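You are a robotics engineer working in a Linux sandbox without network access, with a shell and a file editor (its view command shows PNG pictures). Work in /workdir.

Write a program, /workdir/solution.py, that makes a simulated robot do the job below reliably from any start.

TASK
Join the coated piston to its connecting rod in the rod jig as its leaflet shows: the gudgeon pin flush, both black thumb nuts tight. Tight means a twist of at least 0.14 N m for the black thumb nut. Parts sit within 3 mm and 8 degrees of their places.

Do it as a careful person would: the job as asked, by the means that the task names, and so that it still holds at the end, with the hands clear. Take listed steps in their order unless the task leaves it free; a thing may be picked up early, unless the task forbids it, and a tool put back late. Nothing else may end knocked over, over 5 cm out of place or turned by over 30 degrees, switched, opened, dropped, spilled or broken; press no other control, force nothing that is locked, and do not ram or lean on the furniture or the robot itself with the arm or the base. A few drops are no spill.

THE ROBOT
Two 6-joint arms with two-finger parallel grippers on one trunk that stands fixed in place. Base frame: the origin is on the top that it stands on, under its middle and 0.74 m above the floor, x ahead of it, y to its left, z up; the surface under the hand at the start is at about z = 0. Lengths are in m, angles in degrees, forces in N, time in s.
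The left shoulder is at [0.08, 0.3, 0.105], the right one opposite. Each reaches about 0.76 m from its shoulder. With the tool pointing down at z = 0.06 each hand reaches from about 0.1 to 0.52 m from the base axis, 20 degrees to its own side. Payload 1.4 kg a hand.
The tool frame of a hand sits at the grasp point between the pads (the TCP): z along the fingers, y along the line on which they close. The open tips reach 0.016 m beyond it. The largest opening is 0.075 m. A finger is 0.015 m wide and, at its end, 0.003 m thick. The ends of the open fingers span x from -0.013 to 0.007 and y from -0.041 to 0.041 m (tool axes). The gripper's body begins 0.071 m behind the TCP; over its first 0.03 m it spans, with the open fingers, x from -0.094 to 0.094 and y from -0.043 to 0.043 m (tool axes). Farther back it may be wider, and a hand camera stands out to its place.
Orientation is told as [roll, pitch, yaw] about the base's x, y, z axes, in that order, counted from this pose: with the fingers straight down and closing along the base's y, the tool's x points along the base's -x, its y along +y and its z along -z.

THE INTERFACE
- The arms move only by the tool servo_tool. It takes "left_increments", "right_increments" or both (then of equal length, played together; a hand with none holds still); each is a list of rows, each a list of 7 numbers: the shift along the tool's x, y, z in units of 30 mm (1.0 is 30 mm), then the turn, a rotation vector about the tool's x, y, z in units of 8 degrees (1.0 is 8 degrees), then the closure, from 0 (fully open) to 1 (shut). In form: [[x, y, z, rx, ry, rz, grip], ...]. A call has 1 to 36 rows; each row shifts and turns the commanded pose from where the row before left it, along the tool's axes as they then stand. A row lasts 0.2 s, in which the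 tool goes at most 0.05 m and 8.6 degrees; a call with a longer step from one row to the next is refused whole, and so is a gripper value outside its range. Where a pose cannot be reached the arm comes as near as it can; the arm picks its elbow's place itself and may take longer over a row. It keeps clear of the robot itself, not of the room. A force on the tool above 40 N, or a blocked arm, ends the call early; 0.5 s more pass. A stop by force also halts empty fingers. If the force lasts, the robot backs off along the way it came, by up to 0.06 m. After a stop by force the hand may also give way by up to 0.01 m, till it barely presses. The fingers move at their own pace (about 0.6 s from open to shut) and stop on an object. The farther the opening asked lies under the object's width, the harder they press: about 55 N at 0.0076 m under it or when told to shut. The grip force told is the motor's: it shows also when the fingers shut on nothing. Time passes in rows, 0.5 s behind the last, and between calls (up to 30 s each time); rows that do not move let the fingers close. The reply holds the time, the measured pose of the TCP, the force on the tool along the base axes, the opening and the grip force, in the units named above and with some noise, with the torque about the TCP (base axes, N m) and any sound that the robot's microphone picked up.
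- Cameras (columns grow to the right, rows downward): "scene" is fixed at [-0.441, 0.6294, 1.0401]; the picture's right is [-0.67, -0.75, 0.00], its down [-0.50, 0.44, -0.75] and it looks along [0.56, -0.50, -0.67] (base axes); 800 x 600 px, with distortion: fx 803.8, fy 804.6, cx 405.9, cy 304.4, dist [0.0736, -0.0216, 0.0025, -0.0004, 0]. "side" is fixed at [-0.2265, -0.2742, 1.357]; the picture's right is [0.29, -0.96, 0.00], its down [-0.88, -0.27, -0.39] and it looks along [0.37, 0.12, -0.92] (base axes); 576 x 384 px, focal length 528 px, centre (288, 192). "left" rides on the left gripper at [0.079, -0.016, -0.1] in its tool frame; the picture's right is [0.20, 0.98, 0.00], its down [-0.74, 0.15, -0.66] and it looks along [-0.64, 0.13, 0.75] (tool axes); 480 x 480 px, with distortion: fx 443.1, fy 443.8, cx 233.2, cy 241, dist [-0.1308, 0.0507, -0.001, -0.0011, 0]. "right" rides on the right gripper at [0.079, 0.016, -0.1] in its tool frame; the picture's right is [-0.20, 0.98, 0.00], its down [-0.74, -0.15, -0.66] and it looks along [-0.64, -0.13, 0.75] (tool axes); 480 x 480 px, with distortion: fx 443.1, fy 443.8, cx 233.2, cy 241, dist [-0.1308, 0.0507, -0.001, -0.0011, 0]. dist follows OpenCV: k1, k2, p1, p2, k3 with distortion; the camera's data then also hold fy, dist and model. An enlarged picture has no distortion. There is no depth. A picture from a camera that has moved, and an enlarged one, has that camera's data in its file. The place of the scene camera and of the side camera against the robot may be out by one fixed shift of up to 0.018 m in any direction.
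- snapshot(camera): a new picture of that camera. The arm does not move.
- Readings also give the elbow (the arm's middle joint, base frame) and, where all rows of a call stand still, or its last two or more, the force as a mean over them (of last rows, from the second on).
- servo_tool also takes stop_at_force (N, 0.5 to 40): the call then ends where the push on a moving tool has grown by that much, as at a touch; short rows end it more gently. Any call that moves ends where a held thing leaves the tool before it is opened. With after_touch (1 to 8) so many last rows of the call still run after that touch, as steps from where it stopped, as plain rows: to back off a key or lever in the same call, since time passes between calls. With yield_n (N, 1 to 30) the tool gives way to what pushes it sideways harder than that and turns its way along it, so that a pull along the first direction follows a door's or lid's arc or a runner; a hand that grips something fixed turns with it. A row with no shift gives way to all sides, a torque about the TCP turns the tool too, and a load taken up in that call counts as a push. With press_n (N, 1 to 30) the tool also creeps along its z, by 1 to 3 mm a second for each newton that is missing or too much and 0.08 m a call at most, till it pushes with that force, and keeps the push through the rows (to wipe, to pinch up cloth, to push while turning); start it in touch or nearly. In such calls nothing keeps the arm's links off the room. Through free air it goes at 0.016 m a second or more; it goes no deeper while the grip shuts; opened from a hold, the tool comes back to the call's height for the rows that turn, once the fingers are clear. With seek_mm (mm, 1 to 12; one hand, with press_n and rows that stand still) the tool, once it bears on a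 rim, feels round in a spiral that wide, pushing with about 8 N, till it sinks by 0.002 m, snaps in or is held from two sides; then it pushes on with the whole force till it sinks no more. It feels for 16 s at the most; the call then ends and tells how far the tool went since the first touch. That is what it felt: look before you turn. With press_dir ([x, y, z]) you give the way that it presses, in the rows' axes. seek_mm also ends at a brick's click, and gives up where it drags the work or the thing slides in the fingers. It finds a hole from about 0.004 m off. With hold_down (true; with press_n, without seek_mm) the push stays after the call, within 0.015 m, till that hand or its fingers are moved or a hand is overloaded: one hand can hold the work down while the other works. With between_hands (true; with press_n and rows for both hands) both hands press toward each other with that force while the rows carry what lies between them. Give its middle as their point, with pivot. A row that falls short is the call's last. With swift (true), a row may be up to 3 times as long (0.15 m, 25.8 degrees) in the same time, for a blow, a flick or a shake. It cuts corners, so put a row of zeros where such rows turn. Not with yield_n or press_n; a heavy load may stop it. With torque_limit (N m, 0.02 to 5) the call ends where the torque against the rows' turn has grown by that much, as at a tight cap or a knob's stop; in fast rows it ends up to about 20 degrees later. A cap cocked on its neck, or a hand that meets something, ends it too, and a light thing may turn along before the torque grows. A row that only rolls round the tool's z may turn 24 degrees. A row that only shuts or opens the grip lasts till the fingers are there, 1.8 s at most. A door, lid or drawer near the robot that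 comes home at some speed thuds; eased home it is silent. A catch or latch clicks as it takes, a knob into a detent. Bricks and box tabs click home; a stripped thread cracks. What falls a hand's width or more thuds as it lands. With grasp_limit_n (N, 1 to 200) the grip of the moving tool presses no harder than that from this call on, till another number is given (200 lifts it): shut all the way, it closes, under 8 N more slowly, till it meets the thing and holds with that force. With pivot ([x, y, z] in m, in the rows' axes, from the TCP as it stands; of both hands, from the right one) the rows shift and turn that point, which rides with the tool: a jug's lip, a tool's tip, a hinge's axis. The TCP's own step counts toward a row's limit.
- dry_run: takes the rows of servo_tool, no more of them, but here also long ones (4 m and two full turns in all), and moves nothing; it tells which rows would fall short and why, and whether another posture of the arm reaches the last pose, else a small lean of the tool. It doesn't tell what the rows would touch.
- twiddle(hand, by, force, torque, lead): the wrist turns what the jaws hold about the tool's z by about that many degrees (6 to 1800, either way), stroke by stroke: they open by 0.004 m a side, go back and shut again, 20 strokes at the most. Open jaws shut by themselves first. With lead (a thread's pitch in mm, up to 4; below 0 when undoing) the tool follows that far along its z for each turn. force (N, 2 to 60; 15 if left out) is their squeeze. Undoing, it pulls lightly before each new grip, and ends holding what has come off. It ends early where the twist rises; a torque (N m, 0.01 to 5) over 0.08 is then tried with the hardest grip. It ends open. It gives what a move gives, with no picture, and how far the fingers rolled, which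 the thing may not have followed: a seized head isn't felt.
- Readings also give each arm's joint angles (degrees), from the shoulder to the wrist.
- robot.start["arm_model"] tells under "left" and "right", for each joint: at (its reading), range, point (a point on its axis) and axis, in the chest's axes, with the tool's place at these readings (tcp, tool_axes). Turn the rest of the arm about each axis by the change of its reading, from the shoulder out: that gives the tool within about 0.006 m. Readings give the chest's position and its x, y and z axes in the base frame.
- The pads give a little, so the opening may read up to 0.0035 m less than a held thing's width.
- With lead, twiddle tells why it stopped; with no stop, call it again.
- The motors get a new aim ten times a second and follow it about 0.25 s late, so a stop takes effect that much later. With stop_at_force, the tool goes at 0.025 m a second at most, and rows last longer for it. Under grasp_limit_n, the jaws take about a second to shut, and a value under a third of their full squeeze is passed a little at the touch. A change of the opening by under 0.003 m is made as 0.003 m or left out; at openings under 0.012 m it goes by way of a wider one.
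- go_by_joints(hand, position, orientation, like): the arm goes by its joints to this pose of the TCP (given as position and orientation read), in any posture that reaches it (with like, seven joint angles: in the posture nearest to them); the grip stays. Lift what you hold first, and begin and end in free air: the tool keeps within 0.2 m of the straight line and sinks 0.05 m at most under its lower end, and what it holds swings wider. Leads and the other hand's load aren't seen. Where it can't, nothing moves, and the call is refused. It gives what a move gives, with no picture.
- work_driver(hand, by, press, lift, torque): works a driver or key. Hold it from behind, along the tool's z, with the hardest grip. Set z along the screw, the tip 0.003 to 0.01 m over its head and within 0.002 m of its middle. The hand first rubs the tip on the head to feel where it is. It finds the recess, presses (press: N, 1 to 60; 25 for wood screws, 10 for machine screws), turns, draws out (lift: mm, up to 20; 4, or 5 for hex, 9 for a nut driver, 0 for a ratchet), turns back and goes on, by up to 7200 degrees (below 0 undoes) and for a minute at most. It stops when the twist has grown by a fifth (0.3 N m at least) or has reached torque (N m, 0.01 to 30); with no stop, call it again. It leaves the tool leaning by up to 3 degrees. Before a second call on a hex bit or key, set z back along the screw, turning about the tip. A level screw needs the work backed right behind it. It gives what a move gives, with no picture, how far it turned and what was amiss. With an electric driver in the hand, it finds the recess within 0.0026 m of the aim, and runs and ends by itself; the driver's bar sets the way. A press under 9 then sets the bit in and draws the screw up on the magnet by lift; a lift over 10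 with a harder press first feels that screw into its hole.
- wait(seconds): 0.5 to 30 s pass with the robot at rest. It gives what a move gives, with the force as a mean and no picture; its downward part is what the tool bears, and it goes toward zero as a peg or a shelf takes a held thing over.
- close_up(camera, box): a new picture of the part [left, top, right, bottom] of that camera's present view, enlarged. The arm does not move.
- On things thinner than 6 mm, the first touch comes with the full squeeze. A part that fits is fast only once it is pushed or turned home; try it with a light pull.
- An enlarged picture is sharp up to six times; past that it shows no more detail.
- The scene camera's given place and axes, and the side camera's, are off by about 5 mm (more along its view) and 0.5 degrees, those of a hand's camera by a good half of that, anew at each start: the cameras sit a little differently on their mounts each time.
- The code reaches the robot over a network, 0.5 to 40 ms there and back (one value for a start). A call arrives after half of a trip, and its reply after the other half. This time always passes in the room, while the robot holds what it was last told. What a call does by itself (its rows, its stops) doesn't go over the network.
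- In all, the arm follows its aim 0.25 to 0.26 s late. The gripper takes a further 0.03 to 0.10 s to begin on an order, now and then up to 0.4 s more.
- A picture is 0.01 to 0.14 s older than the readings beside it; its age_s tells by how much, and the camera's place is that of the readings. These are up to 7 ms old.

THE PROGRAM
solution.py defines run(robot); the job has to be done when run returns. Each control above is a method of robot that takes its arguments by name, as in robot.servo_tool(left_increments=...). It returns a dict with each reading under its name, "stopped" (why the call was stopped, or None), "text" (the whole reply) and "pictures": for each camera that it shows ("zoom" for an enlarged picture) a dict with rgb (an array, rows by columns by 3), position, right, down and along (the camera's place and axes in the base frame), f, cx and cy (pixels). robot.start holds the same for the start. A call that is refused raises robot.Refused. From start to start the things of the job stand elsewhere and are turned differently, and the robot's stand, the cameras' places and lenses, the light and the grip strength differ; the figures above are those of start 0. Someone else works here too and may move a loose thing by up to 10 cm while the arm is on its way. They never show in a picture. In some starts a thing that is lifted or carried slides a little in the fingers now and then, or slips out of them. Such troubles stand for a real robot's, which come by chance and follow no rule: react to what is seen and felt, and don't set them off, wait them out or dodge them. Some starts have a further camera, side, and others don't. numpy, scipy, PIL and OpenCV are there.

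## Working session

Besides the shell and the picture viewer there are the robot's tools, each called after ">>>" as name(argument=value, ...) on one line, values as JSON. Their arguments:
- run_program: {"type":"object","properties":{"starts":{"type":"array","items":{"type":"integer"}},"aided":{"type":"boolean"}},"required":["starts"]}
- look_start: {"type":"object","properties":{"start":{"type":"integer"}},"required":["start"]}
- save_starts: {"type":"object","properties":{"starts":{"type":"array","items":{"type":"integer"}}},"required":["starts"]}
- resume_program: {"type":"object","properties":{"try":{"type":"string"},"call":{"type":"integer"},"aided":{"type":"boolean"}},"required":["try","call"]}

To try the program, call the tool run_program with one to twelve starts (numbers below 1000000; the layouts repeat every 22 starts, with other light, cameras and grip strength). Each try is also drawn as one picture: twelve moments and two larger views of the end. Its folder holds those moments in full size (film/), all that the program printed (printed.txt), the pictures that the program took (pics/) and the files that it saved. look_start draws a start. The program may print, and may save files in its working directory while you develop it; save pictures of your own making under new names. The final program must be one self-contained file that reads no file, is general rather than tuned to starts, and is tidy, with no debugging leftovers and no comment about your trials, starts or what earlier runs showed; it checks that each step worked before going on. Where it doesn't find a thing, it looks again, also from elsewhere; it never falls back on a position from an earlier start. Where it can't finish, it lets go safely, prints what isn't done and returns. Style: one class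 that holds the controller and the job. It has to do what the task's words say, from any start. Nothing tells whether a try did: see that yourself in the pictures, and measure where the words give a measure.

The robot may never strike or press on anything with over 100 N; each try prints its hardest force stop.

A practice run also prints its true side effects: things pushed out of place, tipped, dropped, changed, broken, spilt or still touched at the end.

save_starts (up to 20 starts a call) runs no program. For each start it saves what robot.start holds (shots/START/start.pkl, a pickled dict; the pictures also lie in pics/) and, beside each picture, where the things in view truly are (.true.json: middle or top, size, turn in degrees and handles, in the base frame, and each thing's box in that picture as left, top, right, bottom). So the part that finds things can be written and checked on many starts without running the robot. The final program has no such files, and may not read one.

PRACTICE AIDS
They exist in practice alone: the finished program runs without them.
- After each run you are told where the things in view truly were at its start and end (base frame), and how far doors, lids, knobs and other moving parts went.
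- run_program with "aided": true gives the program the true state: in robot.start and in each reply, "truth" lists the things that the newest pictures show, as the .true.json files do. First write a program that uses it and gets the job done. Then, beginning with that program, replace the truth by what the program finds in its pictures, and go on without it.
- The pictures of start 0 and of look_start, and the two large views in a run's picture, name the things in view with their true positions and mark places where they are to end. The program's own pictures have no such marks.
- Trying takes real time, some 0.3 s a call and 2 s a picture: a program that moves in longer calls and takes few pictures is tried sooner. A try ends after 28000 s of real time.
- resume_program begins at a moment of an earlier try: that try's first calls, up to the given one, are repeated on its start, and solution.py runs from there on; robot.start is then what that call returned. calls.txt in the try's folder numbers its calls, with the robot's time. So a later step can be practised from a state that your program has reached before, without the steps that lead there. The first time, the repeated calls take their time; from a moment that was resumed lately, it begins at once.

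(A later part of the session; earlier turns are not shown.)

```bash
cd /workdir && cat src/f_move.py
```

```text
# ---------------------------------------------------------------- the job

class Trouble(Exception):
    """A step did not work."""


class PistonJob:
    def __init__(self, robot):
        self.robot, self.mishaps = robot, (Trouble, robot.Refused, ValueError)
        self.rng = np.random.default_rng(0)
        self.doubt = np.zeros((0, 0))
        self.arms = {hand: Record(slot=self.allot(ARM_DOUBT), errors=np.zeros(21), base=ARM_BASE[hand], command=None,
                                  grip=0.0, load=None, hold=None, misses=0, failures=[], sag=np.zeros(6), sides=np.zeros(6),
                                  breaks=np.array([BREAKS, BREAKS]))
                     for hand in HANDS}
        self.jig, *self.parts = (Record(slot=self.allot([0] * 6), kind=kind, shape=shape, pose=None, place=None)
                                 for kind, shape in [('jig', JIG)] + [(kind, SHAPES[kind]) for kind in PARTS])
        self.jig.place = np.eye(4)
        for thing in [self.jig, *self.parts]:
            thing.biases = {hand: Record(slot=self.allot([1] * 6), value=np.zeros(6), sight=EZ, count=1) for hand in HANDS}
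        self.placed = {'jig': self.jig}
        self.room, self.wood, self.lenses = {}, {}, {}
        self.errand = None
        self.note(robot.start)
        for hand, arm in self.arms.items():
            arm.sighted = arm.read
            arm.given_mount = arm.mount = self.find_mount(hand)

    # ------------------------------------------------------------ readings and rows

    def note(self, reply):
        self.readings = reply
        for hand, arm in self.arms.items():
            arm.read = read_joints(reply, hand)
            arm.opening = reply[hand + '_grip_width']
            if arm.load:
                arm.load.pose = self.tool(hand) @ arm.hold
        return reply

    def joints(self, hand):
        return self.arms[hand].read + self.offsets(hand)

    def offsets(self, hand):
        arm = self.arms[hand]
        return arm.errors[OFFSETS] + arm.errors[PLAY] - BACKLASH * arm.sides

    def margin(self, hand, joints):
        return joint_margin(joints - self.offsets(hand))

    def tool(self, hand):
        return forward(self.arms[hand].base, self.joints(hand))

    def anchor(self, hand):
        """Makes sure that the commanded pose, from which rows count, is known."""
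        arm = self.arms[hand]
        if arm.command is None:
            aim = np.clip(arm.read + self.sag(hand, self.joints(hand)), JOINT_LOW, JOINT_HIGH)
            tool = forward(ARM_BASE[hand], aim)
            orientation = Rotation.from_matrix(tool[:3, :3] @ DOWN).as_euler('xyz', degrees=True)
            self.note(self.robot.go_by_joints(hand=hand, position=tool[:3, 3].tolist(), orientation=orientation.tolist(),
                                              like=list(self.readings[hand + '_joint angles'])))
            arm.command = aim

    def rows(self, hand, start, aims):
        tools = forward(ARM_BASE[hand], np.array([start, *aims]))
        steps = inverse(tools[:-1]) @ tools[1:]
        return [[*(step[:3, 3] / 0.03).tolist(), *(rotation_vector(step) / DEG / 8).tolist(), self.arms[hand].grip]
                for step in steps]

    def play(self, hand, aims, **options):
        """Sends the arm through joint aims, given as readings; tells whether it ran them all."""
        arm = self.arms[hand]
        self.anchor(hand)
        path = [arm.command]
        for aim in np.clip(aims, JOINT_LOW, JOINT_HIGH):
            step = np.abs(self.rows(hand, path[-1], [aim])[0][:6])
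            count = int(max(np.linalg.norm(step[:3]) / 1.5, np.linalg.norm(step[3:]))) + 1
            path += list(np.linspace(path[-1], aim, count + 1)[1:])
        for first in range(1, len(path), 36):
            aims = path[first:first + 36]
            reply = self.note(self.robot.servo_tool(**{hand + '_increments': self.rows(hand, arm.command, aims)}, **options))
            arm.command = aims[-1]
            if reply['stopped'] or any('out of reach' in key for key in reply):
                arm.command = None
                return False
        return True

    def sag(self, hand, joints):
        """How much an arm's aims have to lie beyond where it is to rest: what its load needs and what has been learnt."""
        arm = self.arms[hand]
        if not arm.load:
            return arm.sag
        middle = carry(forward(arm.base, joints) @ arm.hold, arm.load.shape.middle)
        return arm.sag + KINDS[arm.load.kind].weight * joint_effects(arm.base, joints, middle)[2] / STIFFNESS

    def glide(self, hand, path, free=True, push=0, **options):
        """Follows a row of joint angles, leading each joint by its friction and a push; in free air it learns how they sag."""
        arm, aims = self.arms[hand], []
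        last = self.joints(hand)
        for joints in path:
            moving = np.abs(joints - last) > 0.08 * DEG
            arm.sides, last = np.where(moving, np.sign(joints - last), arm.sides), np.where(moving, joints, last)
            trailing = np.abs(path[-1] - last) > 0.08 * DEG
            rest = joints - self.offsets(hand) + self.sag(hand, joints)
            aims.append(rest + push + arm.sides * np.where(moving | trailing, LAG, PRELOAD))
        goal = path[-1] - self.offsets(hand)
        if not self.play(hand, [*aims, aims[-1], aims[-1], rest + arm.sides * PRELOAD], **options):
            return False
        learning = 0.4 * moving * (free | (BREAKS == 0) & (len(path) == 1) & ~np.any(push))
        arm.sag = np.clip(arm.sag + learning * np.clip(goal - arm.read, -DEG, DEG), -MOST_SAG, MOST_SAG)
        return True

    def pulse(self, hand, wanted):
        """Breaks some joints loose for one small step, and learns from it how large a pulse that takes."""
        arm = self.arms[hand]
        self.anchor(hand)
        before, sign, which = arm.read, np.sign(wanted), ((wanted < 0).astype(int), np.arange(6))
        rest = np.where(BREAKS, before + self.sag(hand, self.joints(hand)), arm.command)
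        done = self.play(hand, [rest + sign * arm.breaks[which] + wanted / PULSE_GAIN, rest + wanted / 2])
        moved = sign * (arm.read - before)
        least = np.where(moved < 0.04 * DEG, 0.1, -0.15) * BREAKS
        change = np.clip(0.5 * (np.abs(wanted) - moved) / PULSE_GAIN, least, 0.3 * BREAKS)
        arm.breaks[which] = np.clip(arm.breaks[which] + change * np.abs(sign), 0, 2.5 * BREAKS)
        return done

    def error(self, hand, goal, point, tolerance):
        """How far a point of the tool is from where a pose has it, in tolerances along and about the jig's axes."""
        return self.scales(tolerance) @ gap_at(point, self.tool(hand), goal)

    def scales(self, tolerance):
        return block_diag(*[self.jig.pose[:3, :3].T] * 2) / tolerance[:, None]

    def settle(self, hand, goal, point, tolerance, free=True, tries=20):
        """Brings the tool to a pose by pulses; tells whether it got there. It gives up where longer steps fall short."""
        arm, held_up = self.arms[hand], 0
        learnt = arm.breaks.copy(), arm.sag
        for _ in range(tries):
            gap, start = self.error(hand, goal, point, tolerance), self.joints(hand)
            if np.linalg.norm(gap) < 1 or held_up > 2 * free:
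                break
            wanted = steadiest_move(self.scales(tolerance) @ joint_effects(arm.base, start, point), gap)
            if np.abs(wanted).max() > DEG or np.abs(wanted[BREAKS == 0]).max() > 0.15 * DEG:
                wanted *= np.abs(wanted) > BREAKS / 3
                held_up += 3 * (not self.glide(hand, [start + wanted], free))
                held_up += np.abs(start + wanted - self.joints(hand)).max() > 0.8 * DEG
            else:
                held_up += 3 * (not self.pulse(hand, wanted * (BREAKS > 0)))
        there = np.linalg.norm(self.error(hand, goal, point, tolerance)) < 1
        if not there and (held_up > 2 or not free):
            arm.breaks, arm.sag = learnt
        return there

    def advance(self, hand, goal, point, tolerance, free, way, force):
        """Takes a short step along a way, with a force added if it sticks; tells whether the tool came on."""
        def left():
            return gap_at(point, self.tool(hand), goal)[:3] @ way

        enough = max(1.2 * MM, left() - MM)
        self.settle(hand, goal, point, tolerance, free, 16 if free else 8)
        if left() > enough and force:
            push = force * way @ joint_effects(self.arms[hand].base, self.joints(hand), point)[:3] / STIFFNESS
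            self.shift(hand, goal, 8 * MM, False, push)
        return left() < enough

    def straight(self, hand, goal, length):
        """Tool poses on the straight line to a goal, about a length apart."""
        start = self.tool(hand)
        twist = pose_twist(inverse(start) @ goal)
        count = int(np.linalg.norm(twist * FINE_WEIGHTS) / length) + 1
        return np.array([start @ twist_pose(twist * k / count) for k in range(1, count + 1)])

    def shift(self, hand, goal, length=4 * MM, free=True, push=0):
        """Glides on a straight line to a pose of the tool, about a length a row."""
        path = backward(self.arms[hand].base, self.straight(hand, goal, length))
        return (self.margin(hand, path) > -3).all() and self.glide(hand, path, free, push)

    def set_grip(self, hand, opening, **options):
        arm = self.arms[hand]
        self.anchor(hand)
        arm.grip = float(np.clip(1 - opening / WIDEST, 0, 1))
        self.play(hand, [arm.command] * 3, **options)

    # ------------------------------------------------------------ keeping clear

    def bodies(self, hand):
        arm = self.arms[hand]
        return arm_bodies(hand, arm.base, self.joints(hand), arm.opening)

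    def trunk(self):
        shift = np.mean([arm.errors[SHIFT] for arm in self.arms.values()], axis=0)
        return [(MAST, frame(shift))] + [(BASE_PLATE, arm.base) for arm in self.arms.values()]

    def things(self, *without):
        """The jig and the parts, as far as they have been found, as bodies."""
        return [(thing.shape, thing.pose) for thing in [self.jig, *self.parts]
                if thing.pose is not None and not any(thing is other for other in without)]

    def obstacles(self, hand, limit=0.03, without=(), others=None):
        """The distance field of what a hand has to keep from; others stand for the other arm."""
        near = [*self.room.values(), *self.trunk(), *self.things(self.arms[hand].load, *without)]
        far = self.bodies(OTHER[hand]) if others is None else others
        return distance_field(np.r_[body_points(near, 2 * MM), body_points(far, 10 * MM)], limit)

    def clearance(self, hand, joints, obstacles, opening, close=False):
        """For each set of joint angles, how far the arm keeps from obstacles, the table and itself.

        Close to the work, the load is left out, the fingertips may come nearer to the table, and the room counts the
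        less the farther it is from them."""
        arm = self.arms[hand]
        frames = link_frames(arm.base, np.nan_to_num(joints))
        bodies = hand_bodies(np.eye(4), opening) + [(CAMERA_BODY[hand], np.eye(4))]
        links = np.concatenate([carry(frames[k], points) for k, points in LINK_POINTS.items()], axis=1)
        if close:
            fine, coarse = body_points(bodies[:2], 3 * MM), body_points(bodies[:2], 6 * MM)
            groups = [(fine[fine[:, 2] > -8 * MM], 1), (coarse[coarse[:, 2] < -8 * MM], 1.5),
                      (body_points(bodies[2:], 8 * MM), 2.5)]
        else:
            bodies += [(arm.load.shape, arm.hold)] if arm.load else []
            groups = [(body_points(bodies, 14 * MM), 1)]
        room = [np.linalg.norm(frames[4][:, :2, 3] - arm.base[:2, 3], axis=1) - 0.07]
        for points, caution in [(carry(frames[-1], points), caution) for points, caution in groups] + [(links, 1 + 4 * close)]:
            room += [obstacles(points, caution).min(1), (points[..., 2].min(1) + close * 2.5 * MM) / caution]
        for link, length, radius in ((0, 0.14, 0.06), (1, 0.29, 0.055)):
            local = carry(inverse(frames[link]) @ frames[-1], body_points(bodies, 0.03))
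            local[..., 2] -= np.clip(local[..., 2], 0, length)
            room.append(np.linalg.norm(local, axis=2).min(1) - radius)
        return np.min(room, axis=0)

    def route(self, hand, goal, margin):
        """A clear way through the air to some joint angles, as joint angles in short steps, or None."""
        start, opening, obstacles = self.joints(hand), self.arms[hand].opening, self.obstacles(hand)
        ends = np.array([start, goal])
        tight = 0.8 * self.clearance(hand, ends, obstacles, opening) - MM

        def clear(joints):
            away = np.abs((joints[:, None] - ends) * LEVERS).sum(2)
            needed = np.minimum((tight + 0.1 * away).min(1), margin)
            return (self.clearance(hand, joints, obstacles, opening) >= needed)

        nodes, refused = ends, []
        for spread in (0, 8, 15, 25, 40):
            shares = self.rng.choice([0, 0, 0.25, 0.5, 0.75, 1, 1], (4 * spread, 1))
            lifts = self.rng.uniform(0, 1, (4 * spread, 6)) * [0, -1.5, -1, 1, 0, 0]
            new = start + shares * (goal - start) + spread * DEG * (lifts + self.rng.normal(0, 0.5, lifts.shape))
            new = new[self.margin(hand, new) > 2]
            nodes = np.r_[nodes, new[clear(new)]] if len(new) else nodes
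            lengths = np.linalg.norm((nodes[:, None] - nodes) * LEVERS, axis=2) + 0.01
            for _ in range(60):
                for a, b in refused:
                    lengths[a, b] = lengths[b, a] = 0
                before = dijkstra(lengths, indices=1, return_predecessors=True)[1]
                if before[0] < 0:
                    break
                legs, a = {}, 0
                while a != 1:
                    legs[a, before[a]] = joint_steps(nodes[a], nodes[before[a]], 0.02)
                    a = before[a]
                blocked = [leg for leg, steps in legs.items() if not clear(steps).all()]
                if not blocked:
                    return np.concatenate([joint_steps(nodes[a], nodes[b], 0.06) for a, b in legs])
                refused += blocked
        return None

    def travel(self, hand, goal):
        if np.abs(goal - self.joints(hand)).max() < 1.5 * DEG:
            return True
        for margin in (0.025, 0.025, 0.015, 0.008):
            path = self.route(hand, goal, margin)
            if path is not None and self.glide(hand, path):
                return True
        return False

    def viewpoints(self, hand, point, distances, elevations, count=1500, others=None):
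        """Joint angles from which the hand's camera has a point in clear view, above the fingers."""
        arm = self.arms[hand]
        angles = np.c_[self.rng.uniform(-180, 180, count), 90 - self.rng.uniform(*elevations, count),
                       self.rng.uniform(-180, 180, count)]
        cameras = np.tile(np.eye(4), (count, 1, 1))
        cameras[:, :3, :3] = Rotation.from_euler('ZYZ', angles, degrees=True).as_matrix() @ DOWN
        cameras[:, :3, 3] = point - cameras[:, :3, 2] * self.rng.uniform(*distances, (count, 1))
        joints = backward(arm.base, cameras @ turned(EX, -11) @ inverse(arm.mount))
        joints = joints[self.margin(hand, joints) > 5]
        return joints[self.clearance(hand, joints, self.obstacles(hand, others=others), arm.opening) > 0.025]
```

```bash
cd /workdir && cat devtail.py && grep -n -E "TROUBLE|STEP|PICK|REGROUP|STOPPED" runs/028_start15/log.txt | cut -c1-220
```

```text
import pickle,time,os,sys,traceback,io,glob,json
np.set_printoptions(precision=2,suppress=True,linewidth=180)
ALLMESH=[MAST,PALM,FINGERS[-1],FINGERS[1],*LINKS,*CAMERA_BODY.values(),JIG,*SHAPES.values(),POSTS,BASE_PLATE,LEAFLET,TRAY,FURNITURE,LEAFLET_ZONE,WORK_AREA,LEAFLET_ROOM]
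MESHID={id(m):i for i,m in enumerate(ALLMESH)}
class PK(pickle.Pickler):
    def persistent_id(s,o): return MESHID.get(id(o))
class UK(pickle.Unpickler):
    def persistent_load(s,i): return ALLMESH[i]
class Proxy:
    def __init__(s,r,n=0): s.r=r; s.n=n; s.start=r.start; s.Refused=r.Refused; s.log=[]
    def __getattr__(s,k):
        f=getattr(s.r,k)
        def g(*a,**kw):
            s.n+=1; return f(*a,**kw)
        return g
LOG=None
def log(*a):
    global LOG
    if LOG is None: LOG=open('log.txt','w',buffering=1)
    print(*a,file=LOG)
def fmt(t): return '['+' '.join('%5.2f'%x for x in t[:3]*1e3)+' |'+' '.join('%5.2f'%x for x in t[3:]/DEG)+']'
class Dev(PistonJob):
    npic=0; step=None; gate=None; pulses=[]; keep=True
    def picture(s,camera,around=None,size=None):
        s.flush(); v=super().picture(camera,around,size); Dev.npic+=1; v.n=Dev.npic; s.last=v; v.drawn=[]; return v
    def flush(s):
        v=getattr(s,'last',None)
        if v is None or not Dev.keep: return
        d=dict(png=cv2.imencode('.jpg',v.rgb,[1,97])[1],**{k:getattr(v,k) for k in('focal','centre','size','pose','camera','screens','drawn','n')},things=s.things() if s.jig.pose is not None else [])
        os.makedirs('v',exist_ok=True); PK(open('v/%03d.pkl'%v.n,'wb')).dump(d); s.last=None
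    def sight(s,view,thing,*a):
        before=inverse(view.pose)@thing.pose; LAST.clear(); r=super().sight(view,thing,*a)
        if r is not None:
            f=max(LAST,key=lambda f:f.score); view.drawn.append((thing.kind,r,f.score,thing.shape,inverse(view.pose)@thing.pose if r else inverse(view.pose)@f.move@thing.pose))
            s.marks=getattr(s,'marks','')+' %s%s %.0f/%d %.1f'%('' if r else '!',thing.kind[:3]+'*'*(len(LAST)>1),f.score*100,f.count,np.linalg.norm(f.twist*FINE_WEIGHTS)*1e3)
        return r
    def look_at(s,camera,part,others=()):
        s.marks=''; r=super().look_at(camera,part,others); t=''
        if s.step is not None and np.linalg.norm(part.pose[:3,3]-s.seat(s.step)[:3,3])<.12 and (part.pose[2,3]>.011):
            g=s.gate or s.step.gates[-1]; S=s.seat(s.step,0,g.mate); R=S[:3,:3]@s.step.place[:3,:3].T
            t=-gap_at(carry(part.pose,g.point),part.pose,S); t=fmt(np.r_[R.T@(carry(part.pose,g.point)-carry(S,g.point)),R.T@t[3:]])
        log('  #%d %s'%(Dev.npic,camera[0]),t,s.marks); return r
    def settle(s,hand,goal,point,tol,*o):
        n=s.robot.n; a=gap_at(point,s.tool(hand),goal); r=super().settle(hand,goal,point,tol,*o)
        log('  settle',r,s.robot.n-n,'%.1f ->'%(np.linalg.norm(a*FINE_WEIGHTS)*1e3),fmt(gap_at(point,s.tool(hand),goal)),'F',s.readings[hand+'_force']); return r
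    def play(s,hand,aims,**o):
        arm=s.arms[hand]; b=arm.read; c=arm.command; br=arm.breaks.copy(); r=super().play(hand,aims,**o)
        if not r and 'torque_limit' not in o: log('  STOPPED',hand,s.readings['stopped'],[k for k in s.readings if 'reach' in k])
        Dev.pulses.append((hand,b,c,np.array(aims[-4:]),len(aims),arm.read,br,s.readings[hand+'_joint angles'],arm.load and arm.load.kind,s.readings[hand+'_force'],s.readings[hand+'_moment'])); return r
    def set_grip(s,hand,o,**k):
        super().set_grip(hand,o,**k); log('  grip',hand,'%.1f -> %.1f'%(o*1e3,s.arms[hand].opening*1e3),s.readings[hand+'_grasp_force'])
    def pick(s,p):
        s.step=getattr(p.stops[1],'step',None); s.gate=s.step and s.step.gates[0]
        log('PICK',p.part.kind,s.step.name if s.step else 'RELAY',p.hand,'%.1f'%p.rating,'at',p.part.pose[:3,3]*1e3,'tilts',[int(angle_between((st.pose@g)[:3,2],-EZ)) for st,g in zip(p.stops,p.tools)],'tcp',p.tools[1][:3,3]*1e3,'z',p.tools[1][:3,2],'x',p.tools[1][:3,0],'way',s.step and s.step.way,'cpu %.0f'%time.process_time()); return super().pick(p)
    def post_watcher(s,hand,tools,part,pose,gate):
        s.gate=gate; r=super().post_watcher(hand,tools,part,pose,gate); o=OTHER[hand]
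        e=s.jig.pose[:3,:3].T@((s.tool(o)@s.arms[o].mount)[:3,3]-carry(pose,gate.point))
        log(' watcher',r,'az %.0f el %.0f d %.0f'%(np.degrees(np.arctan2(e[1],e[0])),np.degrees(np.arctan2(e[2],np.hypot(*e[:2]))),np.linalg.norm(e)*1e3)); return r
    def thread(s,hand,step,gate,free): log(' thread',gate.mate,gate.contact*1e3); r=super().thread(hand,step,gate,free); log(' through'); return r
    def shift(s,hand,goal,length=4*MM,free=True,push=0):
        r=super().shift(hand,goal,length,free,push)
        if np.any(push): log('  SHOVE',push/DEG,'left',fmt(gap_at(goal[:3,3],s.tool(hand),goal)),'F',s.readings[hand+'_force'])
        return r
    def push(s,hand,part,step,stance,beyond):
        log(' PUSH',hand,'gap %.1f beyond %.1f'%(s.gap(part,step,PUSH_GATE)*1e3,beyond*1e3),'z',(s.seat(step)@stance)[:3,2]); super().push(hand,part,step,stance,beyond); log(' pushed',s.state())
    def state(s):
        t=''
        for n,p in s.placed.items():
            if n!='jig': L=inverse(s.jig.pose)@p.pose; t+='\n     %-12s'%n+fmt(np.r_[L[:3,3]-p.place[:3,3],rotation_vector(L@inverse(p.place))])
        return t
    def move_aside(s,parts,plan):
        log('ASIDE for',plan.part.kind); r=super().move_aside(parts,plan); log('aside',r); return r
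    def open_up(s,part,holds,stops):
        t=time.process_time(); r=super().open_up(part,holds,stops); log(' open_up',part.kind,r and '%s %.1f'%(r.hand,r.rating),'room %.1f'%(stops[0].room*1e3),'%.0fs'%(time.process_time()-t)); return r
    def regroup(s,ways): 
        log('REGROUP',ways[0].name)
        try: super().regroup(ways)
        except Exception: log('TROUBLE in regroup',traceback.format_exc()[-400:]); raise
        log('regrouped; missing',[p.kind for p in s.missing()])
    def attempt(s,ways):
        try: super().attempt(ways)
        except Trouble as e: log('TROUBLE',e); raise
        except Exception: log('TROUBLE',traceback.format_exc()); raise
    def plan_stroke(s,part,step):
        h,t=super().plan_stroke(part,step); s.step=step; s.gate=step.gates[0]; log('STROKE PLAN',h,len(t)*6,'tilt %.0f'%angle_between(t[0,:3,2],-EZ),'q',backward(s.arms[h].base,s.seat(step)@t[[0,len(t)//2,-1]]).ravel()/DEG); return h,t
    def turn_nut(s,hand,tools):
        r=super().turn_nut(hand,tools); log('TURN',r); return r
    def glide(s,hand,path,free=True,push=0,**o):
        r=super().glide(hand,path,free,push,**o)
        if o: R=s.readings; log('  stroke',r,R['stopped'],'q',R[hand+'_joint angles'],'lag',(path[-1]-s.joints(hand))/DEG,'F',R[hand+'_force'],'M',R[hand+'_moment'],'w',R[hand+'_grip_width'],[l for l in R['text'].split('\n') if 'sound' in l.lower() or 'heard' in l.lower()])
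        return r
    def identify(s,camera,part,*a):
        FITS.clear(); r=super().identify(camera,part,*a); b=FITS[0]
        log('  ident',part.kind,r,'#%d'%Dev.npic,'score %.2f shown %.2f colour %.2f around %.2f'%(b.score,b.shown,b.colour,b.around),b.pose[:3,3]*1e3); return r
    def save(s,name):
        s.flush(); d={k:v for k,v in vars(s).items() if k not in('robot','readings','last','mishaps')}
        PK(open('ck_%s.pkl'%name.replace(' ','_'),'wb')).dump(dict(job=d,n=s.robot.n,npic=Dev.npic)); log('CHECKPOINT',name,'call',s.robot.n,'t',s.readings['time_s'],'cpu %.0f'%time.process_time())
    @classmethod
    def load(c,robot,path):
        d=UK(open(path,'rb')).load(); s=c.__new__(c); vars(s).update(d['job']); s.robot=Proxy(robot,d['n']); Dev.npic=d['npic']
        for a in s.arms.values():
            if not hasattr(a,'sag'): a.sag=np.zeros(6); a.sides=np.zeros(6); a.breaks=np.array([BREAKS,BREAKS])
        s.patch(); s.note(robot.start); return s
    def patch(s):
        s.step=s.gate=None
        for a in s.arms.values(): a.failures=[]
        if not hasattr(s.jig,'biases'):
            for t in [s.jig,*s.parts]: t.place=None; t.biases={h: Record(slot=s.allot([1]*6),value=np.zeros(6),sight=EZ,count=1) for h in HANDS}
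            for n,p in s.placed.items():
                if n!='jig': p.place=[x[0].place for x in STEPS if x[0].name==n][0]; s.jostle(p,0)
        for n,p in s.placed.items(): p.place=np.eye(4) if n=='jig' else [x[0].place for x in STEPS if x[0].name==n][0]
LAST=[]; _locate=locate
def locate(*a):
    r=_locate(*a); LAST.append(r); return r
FITS=[]; _part_fit=part_fit
def part_fit(*a):
    r=_part_fit(*a); FITS.append(r); return r
def guarded(f):
    def run(robot):
        box=[]
        try: f(robot,box)
        except Exception: log(traceback.format_exc()); print(traceback.format_exc()[-600:])
        if box: box[0].flush()
        pickle.dump(Dev.pulses,open('pulses.pkl','wb')); print('cpu %.0f'%time.process_time())
    return run
18:PICK cup cup right 16.9 at [ 469.31 -120.58    0.11] tilts [15, 15] tcp [-2.67  0.   21.95] z [ 0.26  0.   -0.97] x [-0.97  0.   -0.26] way [0. 0. 1.] cpu 35
65:STEP cup True t 285.8 
69:PICK piston piston right 21.5 at [170.27   8.35   0.26] tilts [10, 10] tcp [-3.7   0.   45.31] z [ 0.17  0.   -0.98] x [-0.98  0.   -0.17] way [0. 0. 1.] cpu 47
129:TROUBLE the piston has jammed
130:REGROUP piston
131:TROUBLE in regroup .py", line 1882, in put_down
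141:REGROUP piston
142:TROUBLE in regroup .py", line 1882, in put_down
152:REGROUP piston
153:TROUBLE in regroup .py", line 1882, in put_down
163:REGROUP piston
164:TROUBLE in regroup .py", line 1882, in put_down
174:REGROUP piston
175:TROUBLE in regroup .py", line 1882, in put_down
185:STEP piston False t 469.9 
```

```bash
cd /workdir && cat src/g_look.py src/h_parts.py
```

```text
    # ------------------------------------------------------------ looking

    def find_mount(self, hand):
        """Where a hand's camera truly sits on the tool, from how it sees the fingers."""
        view, tool = make_view(self.robot.start['pictures'][hand]), read_tool(self.robot.start, hand)
        *fingers, palm = hand_bodies(tool, self.arms[hand].opening)
        fits = [fit([view], fingers, [palm], view.pose, spread([3, 3, 5], 0.12), (22, 14, 8, 5, 3, 3),
                    view.pose @ frame((0, 0, depth)) @ inverse(view.pose), 4) for depth in (-0.004, 0, 0.004)]
        return inverse(max(fits, key=lambda each: each.score).move @ tool) @ view.pose

    def picture(self, camera, around=None, size=None):
        """A view from a camera, whole or enlarged to a size round a point."""
        self.loosen()
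        if around is None:
            view = make_view(self.robot.snapshot(camera=camera)['pictures'][camera])
            self.wood.setdefault(camera, wood_hue(view))
            self.lenses[camera] = Record(camera=camera, pose=view.pose, focal=view.focal, centre=view.centre, size=view.size)
        else:
            whole = self.lenses[camera]
            self.place_view(whole)
            half = np.clip(size * pixels_per_metre(whole, around) / 2, whole.size[0] / 12, whole.size[1] / 2 - 1)
            middle = np.clip(project(whole, around), half, whole.size - 1 - half)
            box = np.r_[middle - half, middle + half].round().astype(int).tolist()
            view = make_view(self.robot.close_up(camera=camera, box=box)['pictures']['zoom'])
        view.camera = camera
        self.place_view(view)
        return view

    def place_view(self, view):
        """Gives a new view its camera's true pose, as far as it is known, and what of the robot may hide things."""
        view.screens = self.trunk() + [(shape, pose) for hand in HANDS for shape, pose in self.bodies(hand)
                                       if shape is not CAMERA_BODY.get(view.camera)]
        if view.camera in HANDS:
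            view.pose = self.tool(view.camera) @ self.arms[view.camera].mount

    # ------------------------------------------------------------ one Kalman filter for the arms, cameras and parts

    def allot(self, spreads):
        """Makes room in the covariance for some further errors."""
        start = len(self.doubt)
        self.doubt = block_diag(self.doubt, np.diag(np.square(spreads)))
        return slice(start, len(self.doubt))

    def tool_effects(self, hand, point):
        """How a point of a hand moves and turns for each of the errors."""
        arm, effects = self.arms[hand], np.zeros((6, len(self.doubt)))
        joints = joint_effects(arm.base, self.joints(hand), point)
        effects[:, arm.slot] = np.c_[joints, joints, np.eye(6, 3), np.zeros((6, 6))]
        return effects

    def camera_effects(self, hand, point):
        effects = self.tool_effects(hand, point)
        effects[:, self.arms[hand].slot][:, MOUNT] = twist_effects(self.tool(hand), point)
        return effects

    def thing_effects(self, thing, point):
        effects = np.zeros((6, len(self.doubt)))
        for hand, arm in self.arms.items():
            if arm.load is thing:
                effects = self.tool_effects(hand, point)
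        effects[:, thing.slot] = twist_effects(thing.pose, point)
        return effects

    def fade(self, slot, kept, spreads):
        """Forgets a share of what was learnt about some errors, which have these spreads when nothing is known."""
        self.doubt[:, slot] *= kept
        self.doubt[slot] = (self.doubt[slot].T * kept).T
        self.doubt[slot, slot] += np.diag((1 - kept ** 2) * np.square(spreads))

    def loosen(self):
        """Forgets what was learnt about the joints' play, as far as they have moved since."""
        for arm in self.arms.values():
            moved, kept = np.abs(arm.read - arm.sighted), np.ones(len(ARM_DOUBT))
            if moved.max() > 0.1 * DEG:
                kept[PLAY] = np.exp(-(moved + 0.3 * moved.max()) / (6 * DEG) - 0.02)
                self.fade(arm.slot, kept, ARM_DOUBT)
                arm.errors, arm.sighted = arm.errors * kept, arm.read
        self.note(self.readings)

    def jostle(self, part, kept):
        """Allows for a part that is in place having moved within its play."""
        place = self.jig.pose @ part.place
        part.pose = place @ twist_pose(kept * pose_twist(inverse(place) @ part.pose))
        self.fade(part.slot, kept, KINDS[part.kind].play)

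    def unsettle(self, part, millimetres, degrees, axes=None, anew=False):
        """Allows for a part having moved by about so much, along and about some axes through its middle."""
        middle = carry(part.pose, part.shape.middle)
        moves = np.linalg.solve(twist_effects(part.pose, middle), twist_effects(frame(middle, axes), middle))
        moves = moves * spread(millimetres, degrees)
        if anew:
            self.doubt[part.slot] = self.doubt[:, part.slot] = 0
        self.doubt[part.slot, part.slot] += moves @ moves.T

    def correct(self, change):
        for part in self.parts:
            if part.pose is not None:
                part.pose = part.pose @ twist_pose(change[part.slot])
        for thing, hand in product([self.jig, *self.parts], HANDS):
            thing.biases[hand].value += change[thing.biases[hand].slot]
        for hand, arm in self.arms.items():
            arm.errors = arm.errors + change[arm.slot]
            arm.base = frame(arm.errors[SHIFT]) @ ARM_BASE[hand]
            arm.mount = twist_pose(arm.errors[MOUNT]) @ arm.given_mount
            if arm.load:
                arm.hold = arm.hold @ twist_pose(change[arm.load.slot])
        self.note(self.readings)

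    def sight(self, view, thing):
        """Fits a thing to a view and learns from it; tells whether it was there, or None if it could not show.

        A fit has a bias that stays while the thing is seen from the same side. A part that is not yet in place and
        not quite where it should be is taken to have slid, if it fits well nearby."""
        middle, screens = carry(thing.pose, thing.shape.middle), self.things(thing)
        count = len(visible_edges(view, [(thing.shape, thing.pose)], screens, 4)[0])
        if count < max(25, 0.25 * min(pixels_per_metre(view, middle) * thing.shape.radius, 200)):
            return None
        bias, sight = thing.biases[view.camera], unit(view.pose[:3, 3] - middle) @ thing.pose[:3, :3]
        kept = np.exp(-angle_between(sight, bias.sight) / 20 - abs(np.log(count / bias.count)) - 0.005)
        self.fade(bias.slot, kept, np.ones(6))
        bias.value, bias.sight, bias.count = kept * bias.value, sight, count
        effects = self.thing_effects(thing, middle) - self.camera_effects(view.camera, middle)
        slack = np.sqrt(np.diag(effects @ self.doubt @ effects.T))
        effects[:, bias.slot] = root = square_root(blur(view, [(thing.shape, thing.pose)], screens, middle, spread(3, 3)))

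        def seeming():
            return frame(middle) @ twist_pose(root @ bias.value) @ frame(-middle) @ thing.pose

        prior = effects @ self.doubt @ effects.T
        result = locate(view, thing.shape, seeming(), screens, prior, np.minimum(slack, np.sqrt(np.diag(prior))), self.rng)
        if thing.place is None and (result.score < LEAST_SCORE or result.twist @ np.linalg.solve(prior, result.twist) > 25):
            wider = prior + np.diag(spread(3, 3) ** 2)
            other = locate(view, thing.shape, seeming(), screens, wider, np.sqrt(np.diag(wider)), self.rng)
            if other.score > max(LEAST_SCORE, result.score + 0.03):
                self.unsettle(thing, 3, 3)
                prior, result = wider, other
        if result.score < LEAST_SCORE - 0.04:
            return False
        seen = inverse(view.pose) @ result.move @ seeming()
        for _ in range(3):
            self.correct(self.doubt @ effects.T @ np.linalg.solve(prior, gap_at(middle, seeming(), view.pose @ seen)))
            self.place_view(view)
        gain = self.doubt @ effects.T @ np.linalg.inv(prior)
        self.doubt = self.doubt - gain @ (prior - result.covariance) @ gain.T
        return True

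    def look(self, camera, things, point, size):
        """Enlarges what lies round a point and sights the jig and some things in it; tells how that went for each."""
        view = self.picture(camera, point, size)
        self.sight(view, self.jig)
        return [self.sight(view, thing) for thing in things]

    # ------------------------------------------------------------ finding the jig and what stands round it

    def jig_in(self, view):
        """The pose of the jig in a view from afar, or None."""
        bench = silhouette(view, [(mesh(block(150, 480, -400, 150, 0, 100)), np.eye(4))]) & ~silhouette(view, view.screens)
        green = colour_maps(view, self.wood[view.camera])['green']
        poses = [frame(spot * [1, 1, 0]) @ turned(EZ, yaw)
                 for spot in blob_spots(view, green * bench, 0.05, 0.055, 4) for yaw in range(-30, 31, 10)]
        fits = search(view, JIG, poses, [], FLAT, 0.05)
        if not fits or fits[0].score < LEAST_SCORE or fits[0].count < 120:
            return None
        return frame(ray_at_height(view, project(view, fits[0].pose[:3, 3]), 0)) @ turned(EZ, rotation_vector(fits[0].pose)[2] / DEG)

    def find_jig(self):
        """Finds the jig, and the leaflet beside it, from afar; the arms swing aside where they are in the way."""
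        leaflet = None
        for swing in (25, 0, -35):
            for hand, side in zip(HANDS, (1, -1)):
                self.travel(hand, PARKED + [side * swing * DEG, 0, 0, 0, 0, 0])
            for camera in sorted(self.robot.start['pictures'], key=lambda camera: camera in HANDS):
                if self.jig.pose is None or (leaflet is None and camera not in HANDS):
                    view = self.picture(camera)
                    jig = self.jig_in(view)
                    if jig is not None:
                        leaflet = self.leaflet_in(view, jig)
                        self.jig.pose = jig if self.jig.pose is None or leaflet is not None else self.jig.pose
            if self.jig.pose is not None:
                self.room['furniture'] = (FURNITURE, self.jig.pose)
                self.room['leaflet'] = (LEAFLET_ZONE, self.jig.pose) if leaflet is None else (LEAFLET_ROOM, leaflet)
            if leaflet is not None:
                break
        if self.jig.pose is None:
            raise Trouble('the jig was not found')

    def leaflet_in(self, view, jig):
        """The pose of the leaflet in a view from afar, or None."""
        poses = [jig @ frame((0.2, y, 0)) @ turned(EZ, yaw) for y in (-0.1, 0, 0.1) for yaw in range(-8, 9, 2)]
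        white = colour_maps(view, self.wood[view.camera])['white']
        covered = silhouette(view, view.screens, 4)
        fits = search(view, LEAFLET, poses, [], FLAT * [1, 1, 0.1, 0.2, 0.2, 1], 0.06, 6)
        matches = [colour_match(view, white, LEAFLET, each.pose, covered) for each in fits]
        scores = [each.score * np.sqrt(shown) * (inside - around) for each, (shown, inside, around) in zip(fits, matches)]
        best = fits[np.argmax(scores)]
        return lowered(view.pose[:3, 3], LEAFLET, best.pose) if max(scores) > 0.2 and abs(best.pose[2, 3]) < 0.03 else None

    def find_tray(self, view):
        usual = self.jig.pose @ frame((-0.082, -0.205, 0))
        if 'tray' not in self.room and len(visible_edges(view, [(TRAY, usual)], [], 4)[0]) > 150:
            best = search(view, TRAY, [usual @ turned(EZ, yaw) for yaw in range(-6, 7, 3)], [], FLAT, 0.04)[0]
            if best.score > 0.5:
                self.room['tray'] = (TRAY, lowered(view.pose[:3, 3], TRAY, best.pose))

    def park(self, hand):
        return self.travel(hand, PARKED)

    def calibrating_views(self, hand, count=5):
        """Looks at the jig from postures as unlike each other as may be, view by view."""
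        options = self.viewpoints(hand, carry(self.jig.pose, JIG.middle), (0.24, 0.4), (35, 90), 5000)
        tried, good = [], 0
        while good < count and len(tried) < 3 * count and len(options):
            if good:
                choice = np.argmax(np.linalg.norm(options[:, None] - tried, axis=2).min(1))
            else:
                choice = np.argmin(np.linalg.norm(options - np.median(options, axis=0), axis=1))
            tried.append(options[choice])
            options = np.delete(options, choice, axis=0)
            if self.travel(hand, tried[-1]):
                view = self.picture(hand)
                if self.sight(view, self.jig):
                    good += 1
                    if good > 1:
                        yield view
        if good < 3:
            raise Trouble('the %s hand could not see the jig' % hand)

    def cells_shown(self, view, cells, screens):
        """Tells for each spot of the table whether a view shows it, and all round it, sharply enough."""
        points = (cells[:, None] + [[0.03, 0, 0.01], [-0.03, 0, 0.01], [0, 0.03, 0.01], [0, -0.03, 0.01]]).reshape(-1, 3)
        seen = carry(inverse(view.pose), points)
        spots = pixels(view, seen)
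        shown = ((spots > 0) & (spots < view.size)).all(1) & (np.linalg.norm(seen, axis=1) < 0.5)
        shown &= unit(view.pose[:3, 3] - points)[:, 2] > 0.6
        shown[shown] = ~hidden(view, seen[shown], front_triangles(view, screens + [(POSTS, self.jig.pose)]))
        return shown.reshape(-1, 4).all(1)

    def scanning_views(self, hand, cells):
        """Takes views from above, one by one, till the hand has seen what it can of some spots of the table."""
        arm = self.arms[hand]
        options = np.concatenate([self.viewpoints(hand, cell, (0.25, 0.42), (50, 90), 300)[:10]
                                  for cell in cells[::len(cells) // 25 + 1]] + [np.zeros((0, 6))])
        lens, shown = Record(**vars(self.lenses[hand])), np.zeros((len(options), len(cells)), bool)
        for k, tool in enumerate(forward(arm.base, options)):
            lens.pose = tool @ arm.mount
            shown[k] = self.cells_shown(lens, cells, hand_bodies(tool, arm.opening))
        while shown.any():
            choice = np.argmax(shown.sum(1))
            shown[choice] = False
            if self.travel(hand, options[choice]):
                view = self.picture(hand)
                self.sight(view, self.jig)
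                shown &= ~self.cells_shown(view, cells, view.screens)
                yield view

    def table_cells(self):
        """Spots of the table where a part may lie: not under the robot or the leaflet."""
        cells = carry(self.jig.pose, [(x, y, 0) for x in np.arange(-0.23, 0.27, 0.035) for y in np.arange(-0.32, 0.32, 0.035)])
        for centre in (ARM_BASE['left'], ARM_BASE['right'], np.eye(4)):
            cells = cells[np.linalg.norm(cells - centre[:3, 3], axis=1) > 0.1]
        leaflet, pose = self.room['leaflet']
        beyond = (carry(inverse(pose), cells)[:, :2] > leaflet.points[:, :2].min(0)).all(1)
        beyond &= carry(inverse(pose), cells)[:, 1] < leaflet.points[:, 1].max()
        return cells[(cells[:, 0] > 0.06) & ~beyond]

    # ------------------------------------------------------------ finding the parts

    def prepare(self, view):
        """Adds to a view its colours, and marks the pixels that show known things."""
        view.screens = view.screens + [(POSTS, self.jig.pose)] + self.things(self.jig)
        view.colours = colour_maps(view, self.wood[view.camera])
        view.known = silhouette(view, view.screens + [self.room['furniture'], self.room['leaflet']], 3)
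        plate = silhouette(view, [(JIG, self.jig.pose)], 2) & ~view.known
        if plate.any():
            lines, scale = np.zeros(plate.shape, np.uint8), pixels_per_metre(view, self.jig.pose[:3, 3])
            for spot in project(view, visible_edges(view, [(JIG, self.jig.pose)], [], 2)[0]):
                cv2.circle(lines, spot.round().astype(int), int(2 * MM * scale) + 1, 1, -1)
            differs = standing_out(view, scale) * (lines == 0)
            for colour in ('grey', 'black', 'white'):
                view.colours[colour][plate] *= differs[plate]
        for likeness in view.colours.values():
            likeness *= ~view.known

    def floors(self, shape, pose):
        """The heights that a part can rest on where it is: the table's, and the plate's or the tray's if it is over them."""
        floors = [0.0]
        for (support, place), height in (((JIG, self.jig.pose), PLATE), (self.room.get('tray', (TRAY, None)), TRAY_HEIGHT)):
            if place is not None:
                over = np.abs(carry(inverse(place) @ pose, shape.points)[:, :2]) < support.points[:, :2].max(0) + 3 * MM
                floors += [height * MM] * int(over.all(1).any())
        return floors

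    def found(self, part, pose, eye):
        """Takes a pose for a loose part, slid along the line from an eye onto what it rests on."""
        floors, lowest = self.floors(part.shape, pose), carry(pose, part.shape.points)[:, 2].min()
        part.pose = lowered(eye, part.shape, pose, min(floors, key=lambda floor: abs(floor - lowest)))
        self.unsettle(part, [4, 4, 0.7 if len(floors) == 1 else 3], [4, 4, 5], anew=True)

    def missing(self):
        return [part for part in self.parts if part.pose is None]

    def candidates(self, view, kind, quest):
        """Fits of a kind of part at those spots of the work area where a view shows its colour."""
        shape, fits = SHAPES[kind], []
        likeness = view.colours[KINDS[kind].colour] * silhouette(view, [(WORK_AREA, self.jig.pose)])
        for spot in blob_spots(view, likeness, shape.radius, shape.radius / 2, 5):
            fits.append(part_fit(view, kind, lying_poses(kind, quest.rests, spot), quest.slack, 0.7 * shape.radius, 2))
        return sorted((each for each in fits if each.shown > 0.6 and each.score > 0.3 and each.merit > 0.22),
                      key=lambda each: -each.merit)

    def identify(self, camera, part, quest, pose):
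        """Enlarges a supposed part; tells whether it is that one."""
        middle = carry(pose, part.shape.middle)
        view = self.picture(camera, middle, 2 * part.shape.radius + 0.03)
        self.prepare(view)
        best = part_fit(view, part.kind, [pose] + lying_poses(part.kind, quest.rests, middle), quest.slack, 0.012, 4)
        stands_out = best.colour > best.around + 0.25 or KINDS[part.kind].colour != 'white'
        if best.score < quest.least or best.shown < 0.7 or best.colour < 0.3 or not stands_out:
            return False
        for kind in {other.kind for other in self.missing() if other.shape.radius > part.shape.radius}:
            rival = part_fit(view, kind, lying_poses(kind, KINDS[kind].rests, middle), KINDS[kind].slack, 0.025, 3)
            if rival.score > LEAST_SCORE and rival.colour > 0.3 and rival.merit > 0.8 * best.merit:
                if np.linalg.norm(carry(rival.pose, SHAPES[kind].middle) - middle) < 0.6 * SHAPES[kind].radius:
                    return False
        self.found(part, best.pose, view.pose[:3, 3])
        return True

    def examine(self, view, thorough=False):
        """Finds those missing parts that a new view shows; a thorough look allows for any way in which they may lie."""
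        self.find_tray(view)
        self.prepare(view)
        for part in self.missing():
            kind = KINDS[part.kind]
            quest = Record(rests=kind.rests, slack=kind.slack, least=LEAST_SCORE + 0.05)
            if thorough:
                quest = Record(rests=kind.rests + kind.rare, slack=LEANING, least=LEAST_SCORE)
            if any(self.identify(view.camera, part, quest, each.pose) for each in self.candidates(view, part.kind, quest)[:2]):
                self.place_view(view)
                self.prepare(view)

    def scan(self, hand, cells, thorough):
        """Looks for the missing parts at some spots of the table; gives the spots that were not seen."""
        if self.missing() and len(cells):
            for view in self.scanning_views(hand, cells):
                cells = cells[~self.cells_shown(view, cells, view.screens)]
                self.examine(view, thorough)
                if not self.missing():
                    break
        return cells

    def survey(self):
        """Finds the jig, learns both arms' errors from it and finds the parts."""
        self.find_jig()
        self.room['unseen'] = (WORK_AREA, self.jig.pose)
        cells = self.table_cells()
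        for hand in HANDS:
            for view in self.calibrating_views(hand):
                cells = cells[~self.cells_shown(view, cells, view.screens)]
                self.examine(view)
            near = cells[:, 1] > (0.05 if hand == 'left' else -1)
            cells = np.r_[cells[~near], self.scan(hand, cells[near], False)]
            self.park(hand)
        self.recover()

    def recover(self, spot=None):
        """Looks for the missing parts, in any turn that they can lie in: round a spot first, then all over the table."""
        self.room['unseen'] = (WORK_AREA, self.jig.pose)
        everywhere = self.table_cells()
        near = [] if spot is None else everywhere[np.linalg.norm((everywhere - spot)[:, :2], axis=1) < 0.125]
        for cells in (near, everywhere):
            for hand in HANDS if len(near) and spot[1] > 0.05 else HANDS[::-1]:
                if self.missing() and len(cells):
                    cells = self.scan(hand, cells, True)
                    self.park(hand)
        del self.room['unseen']
```

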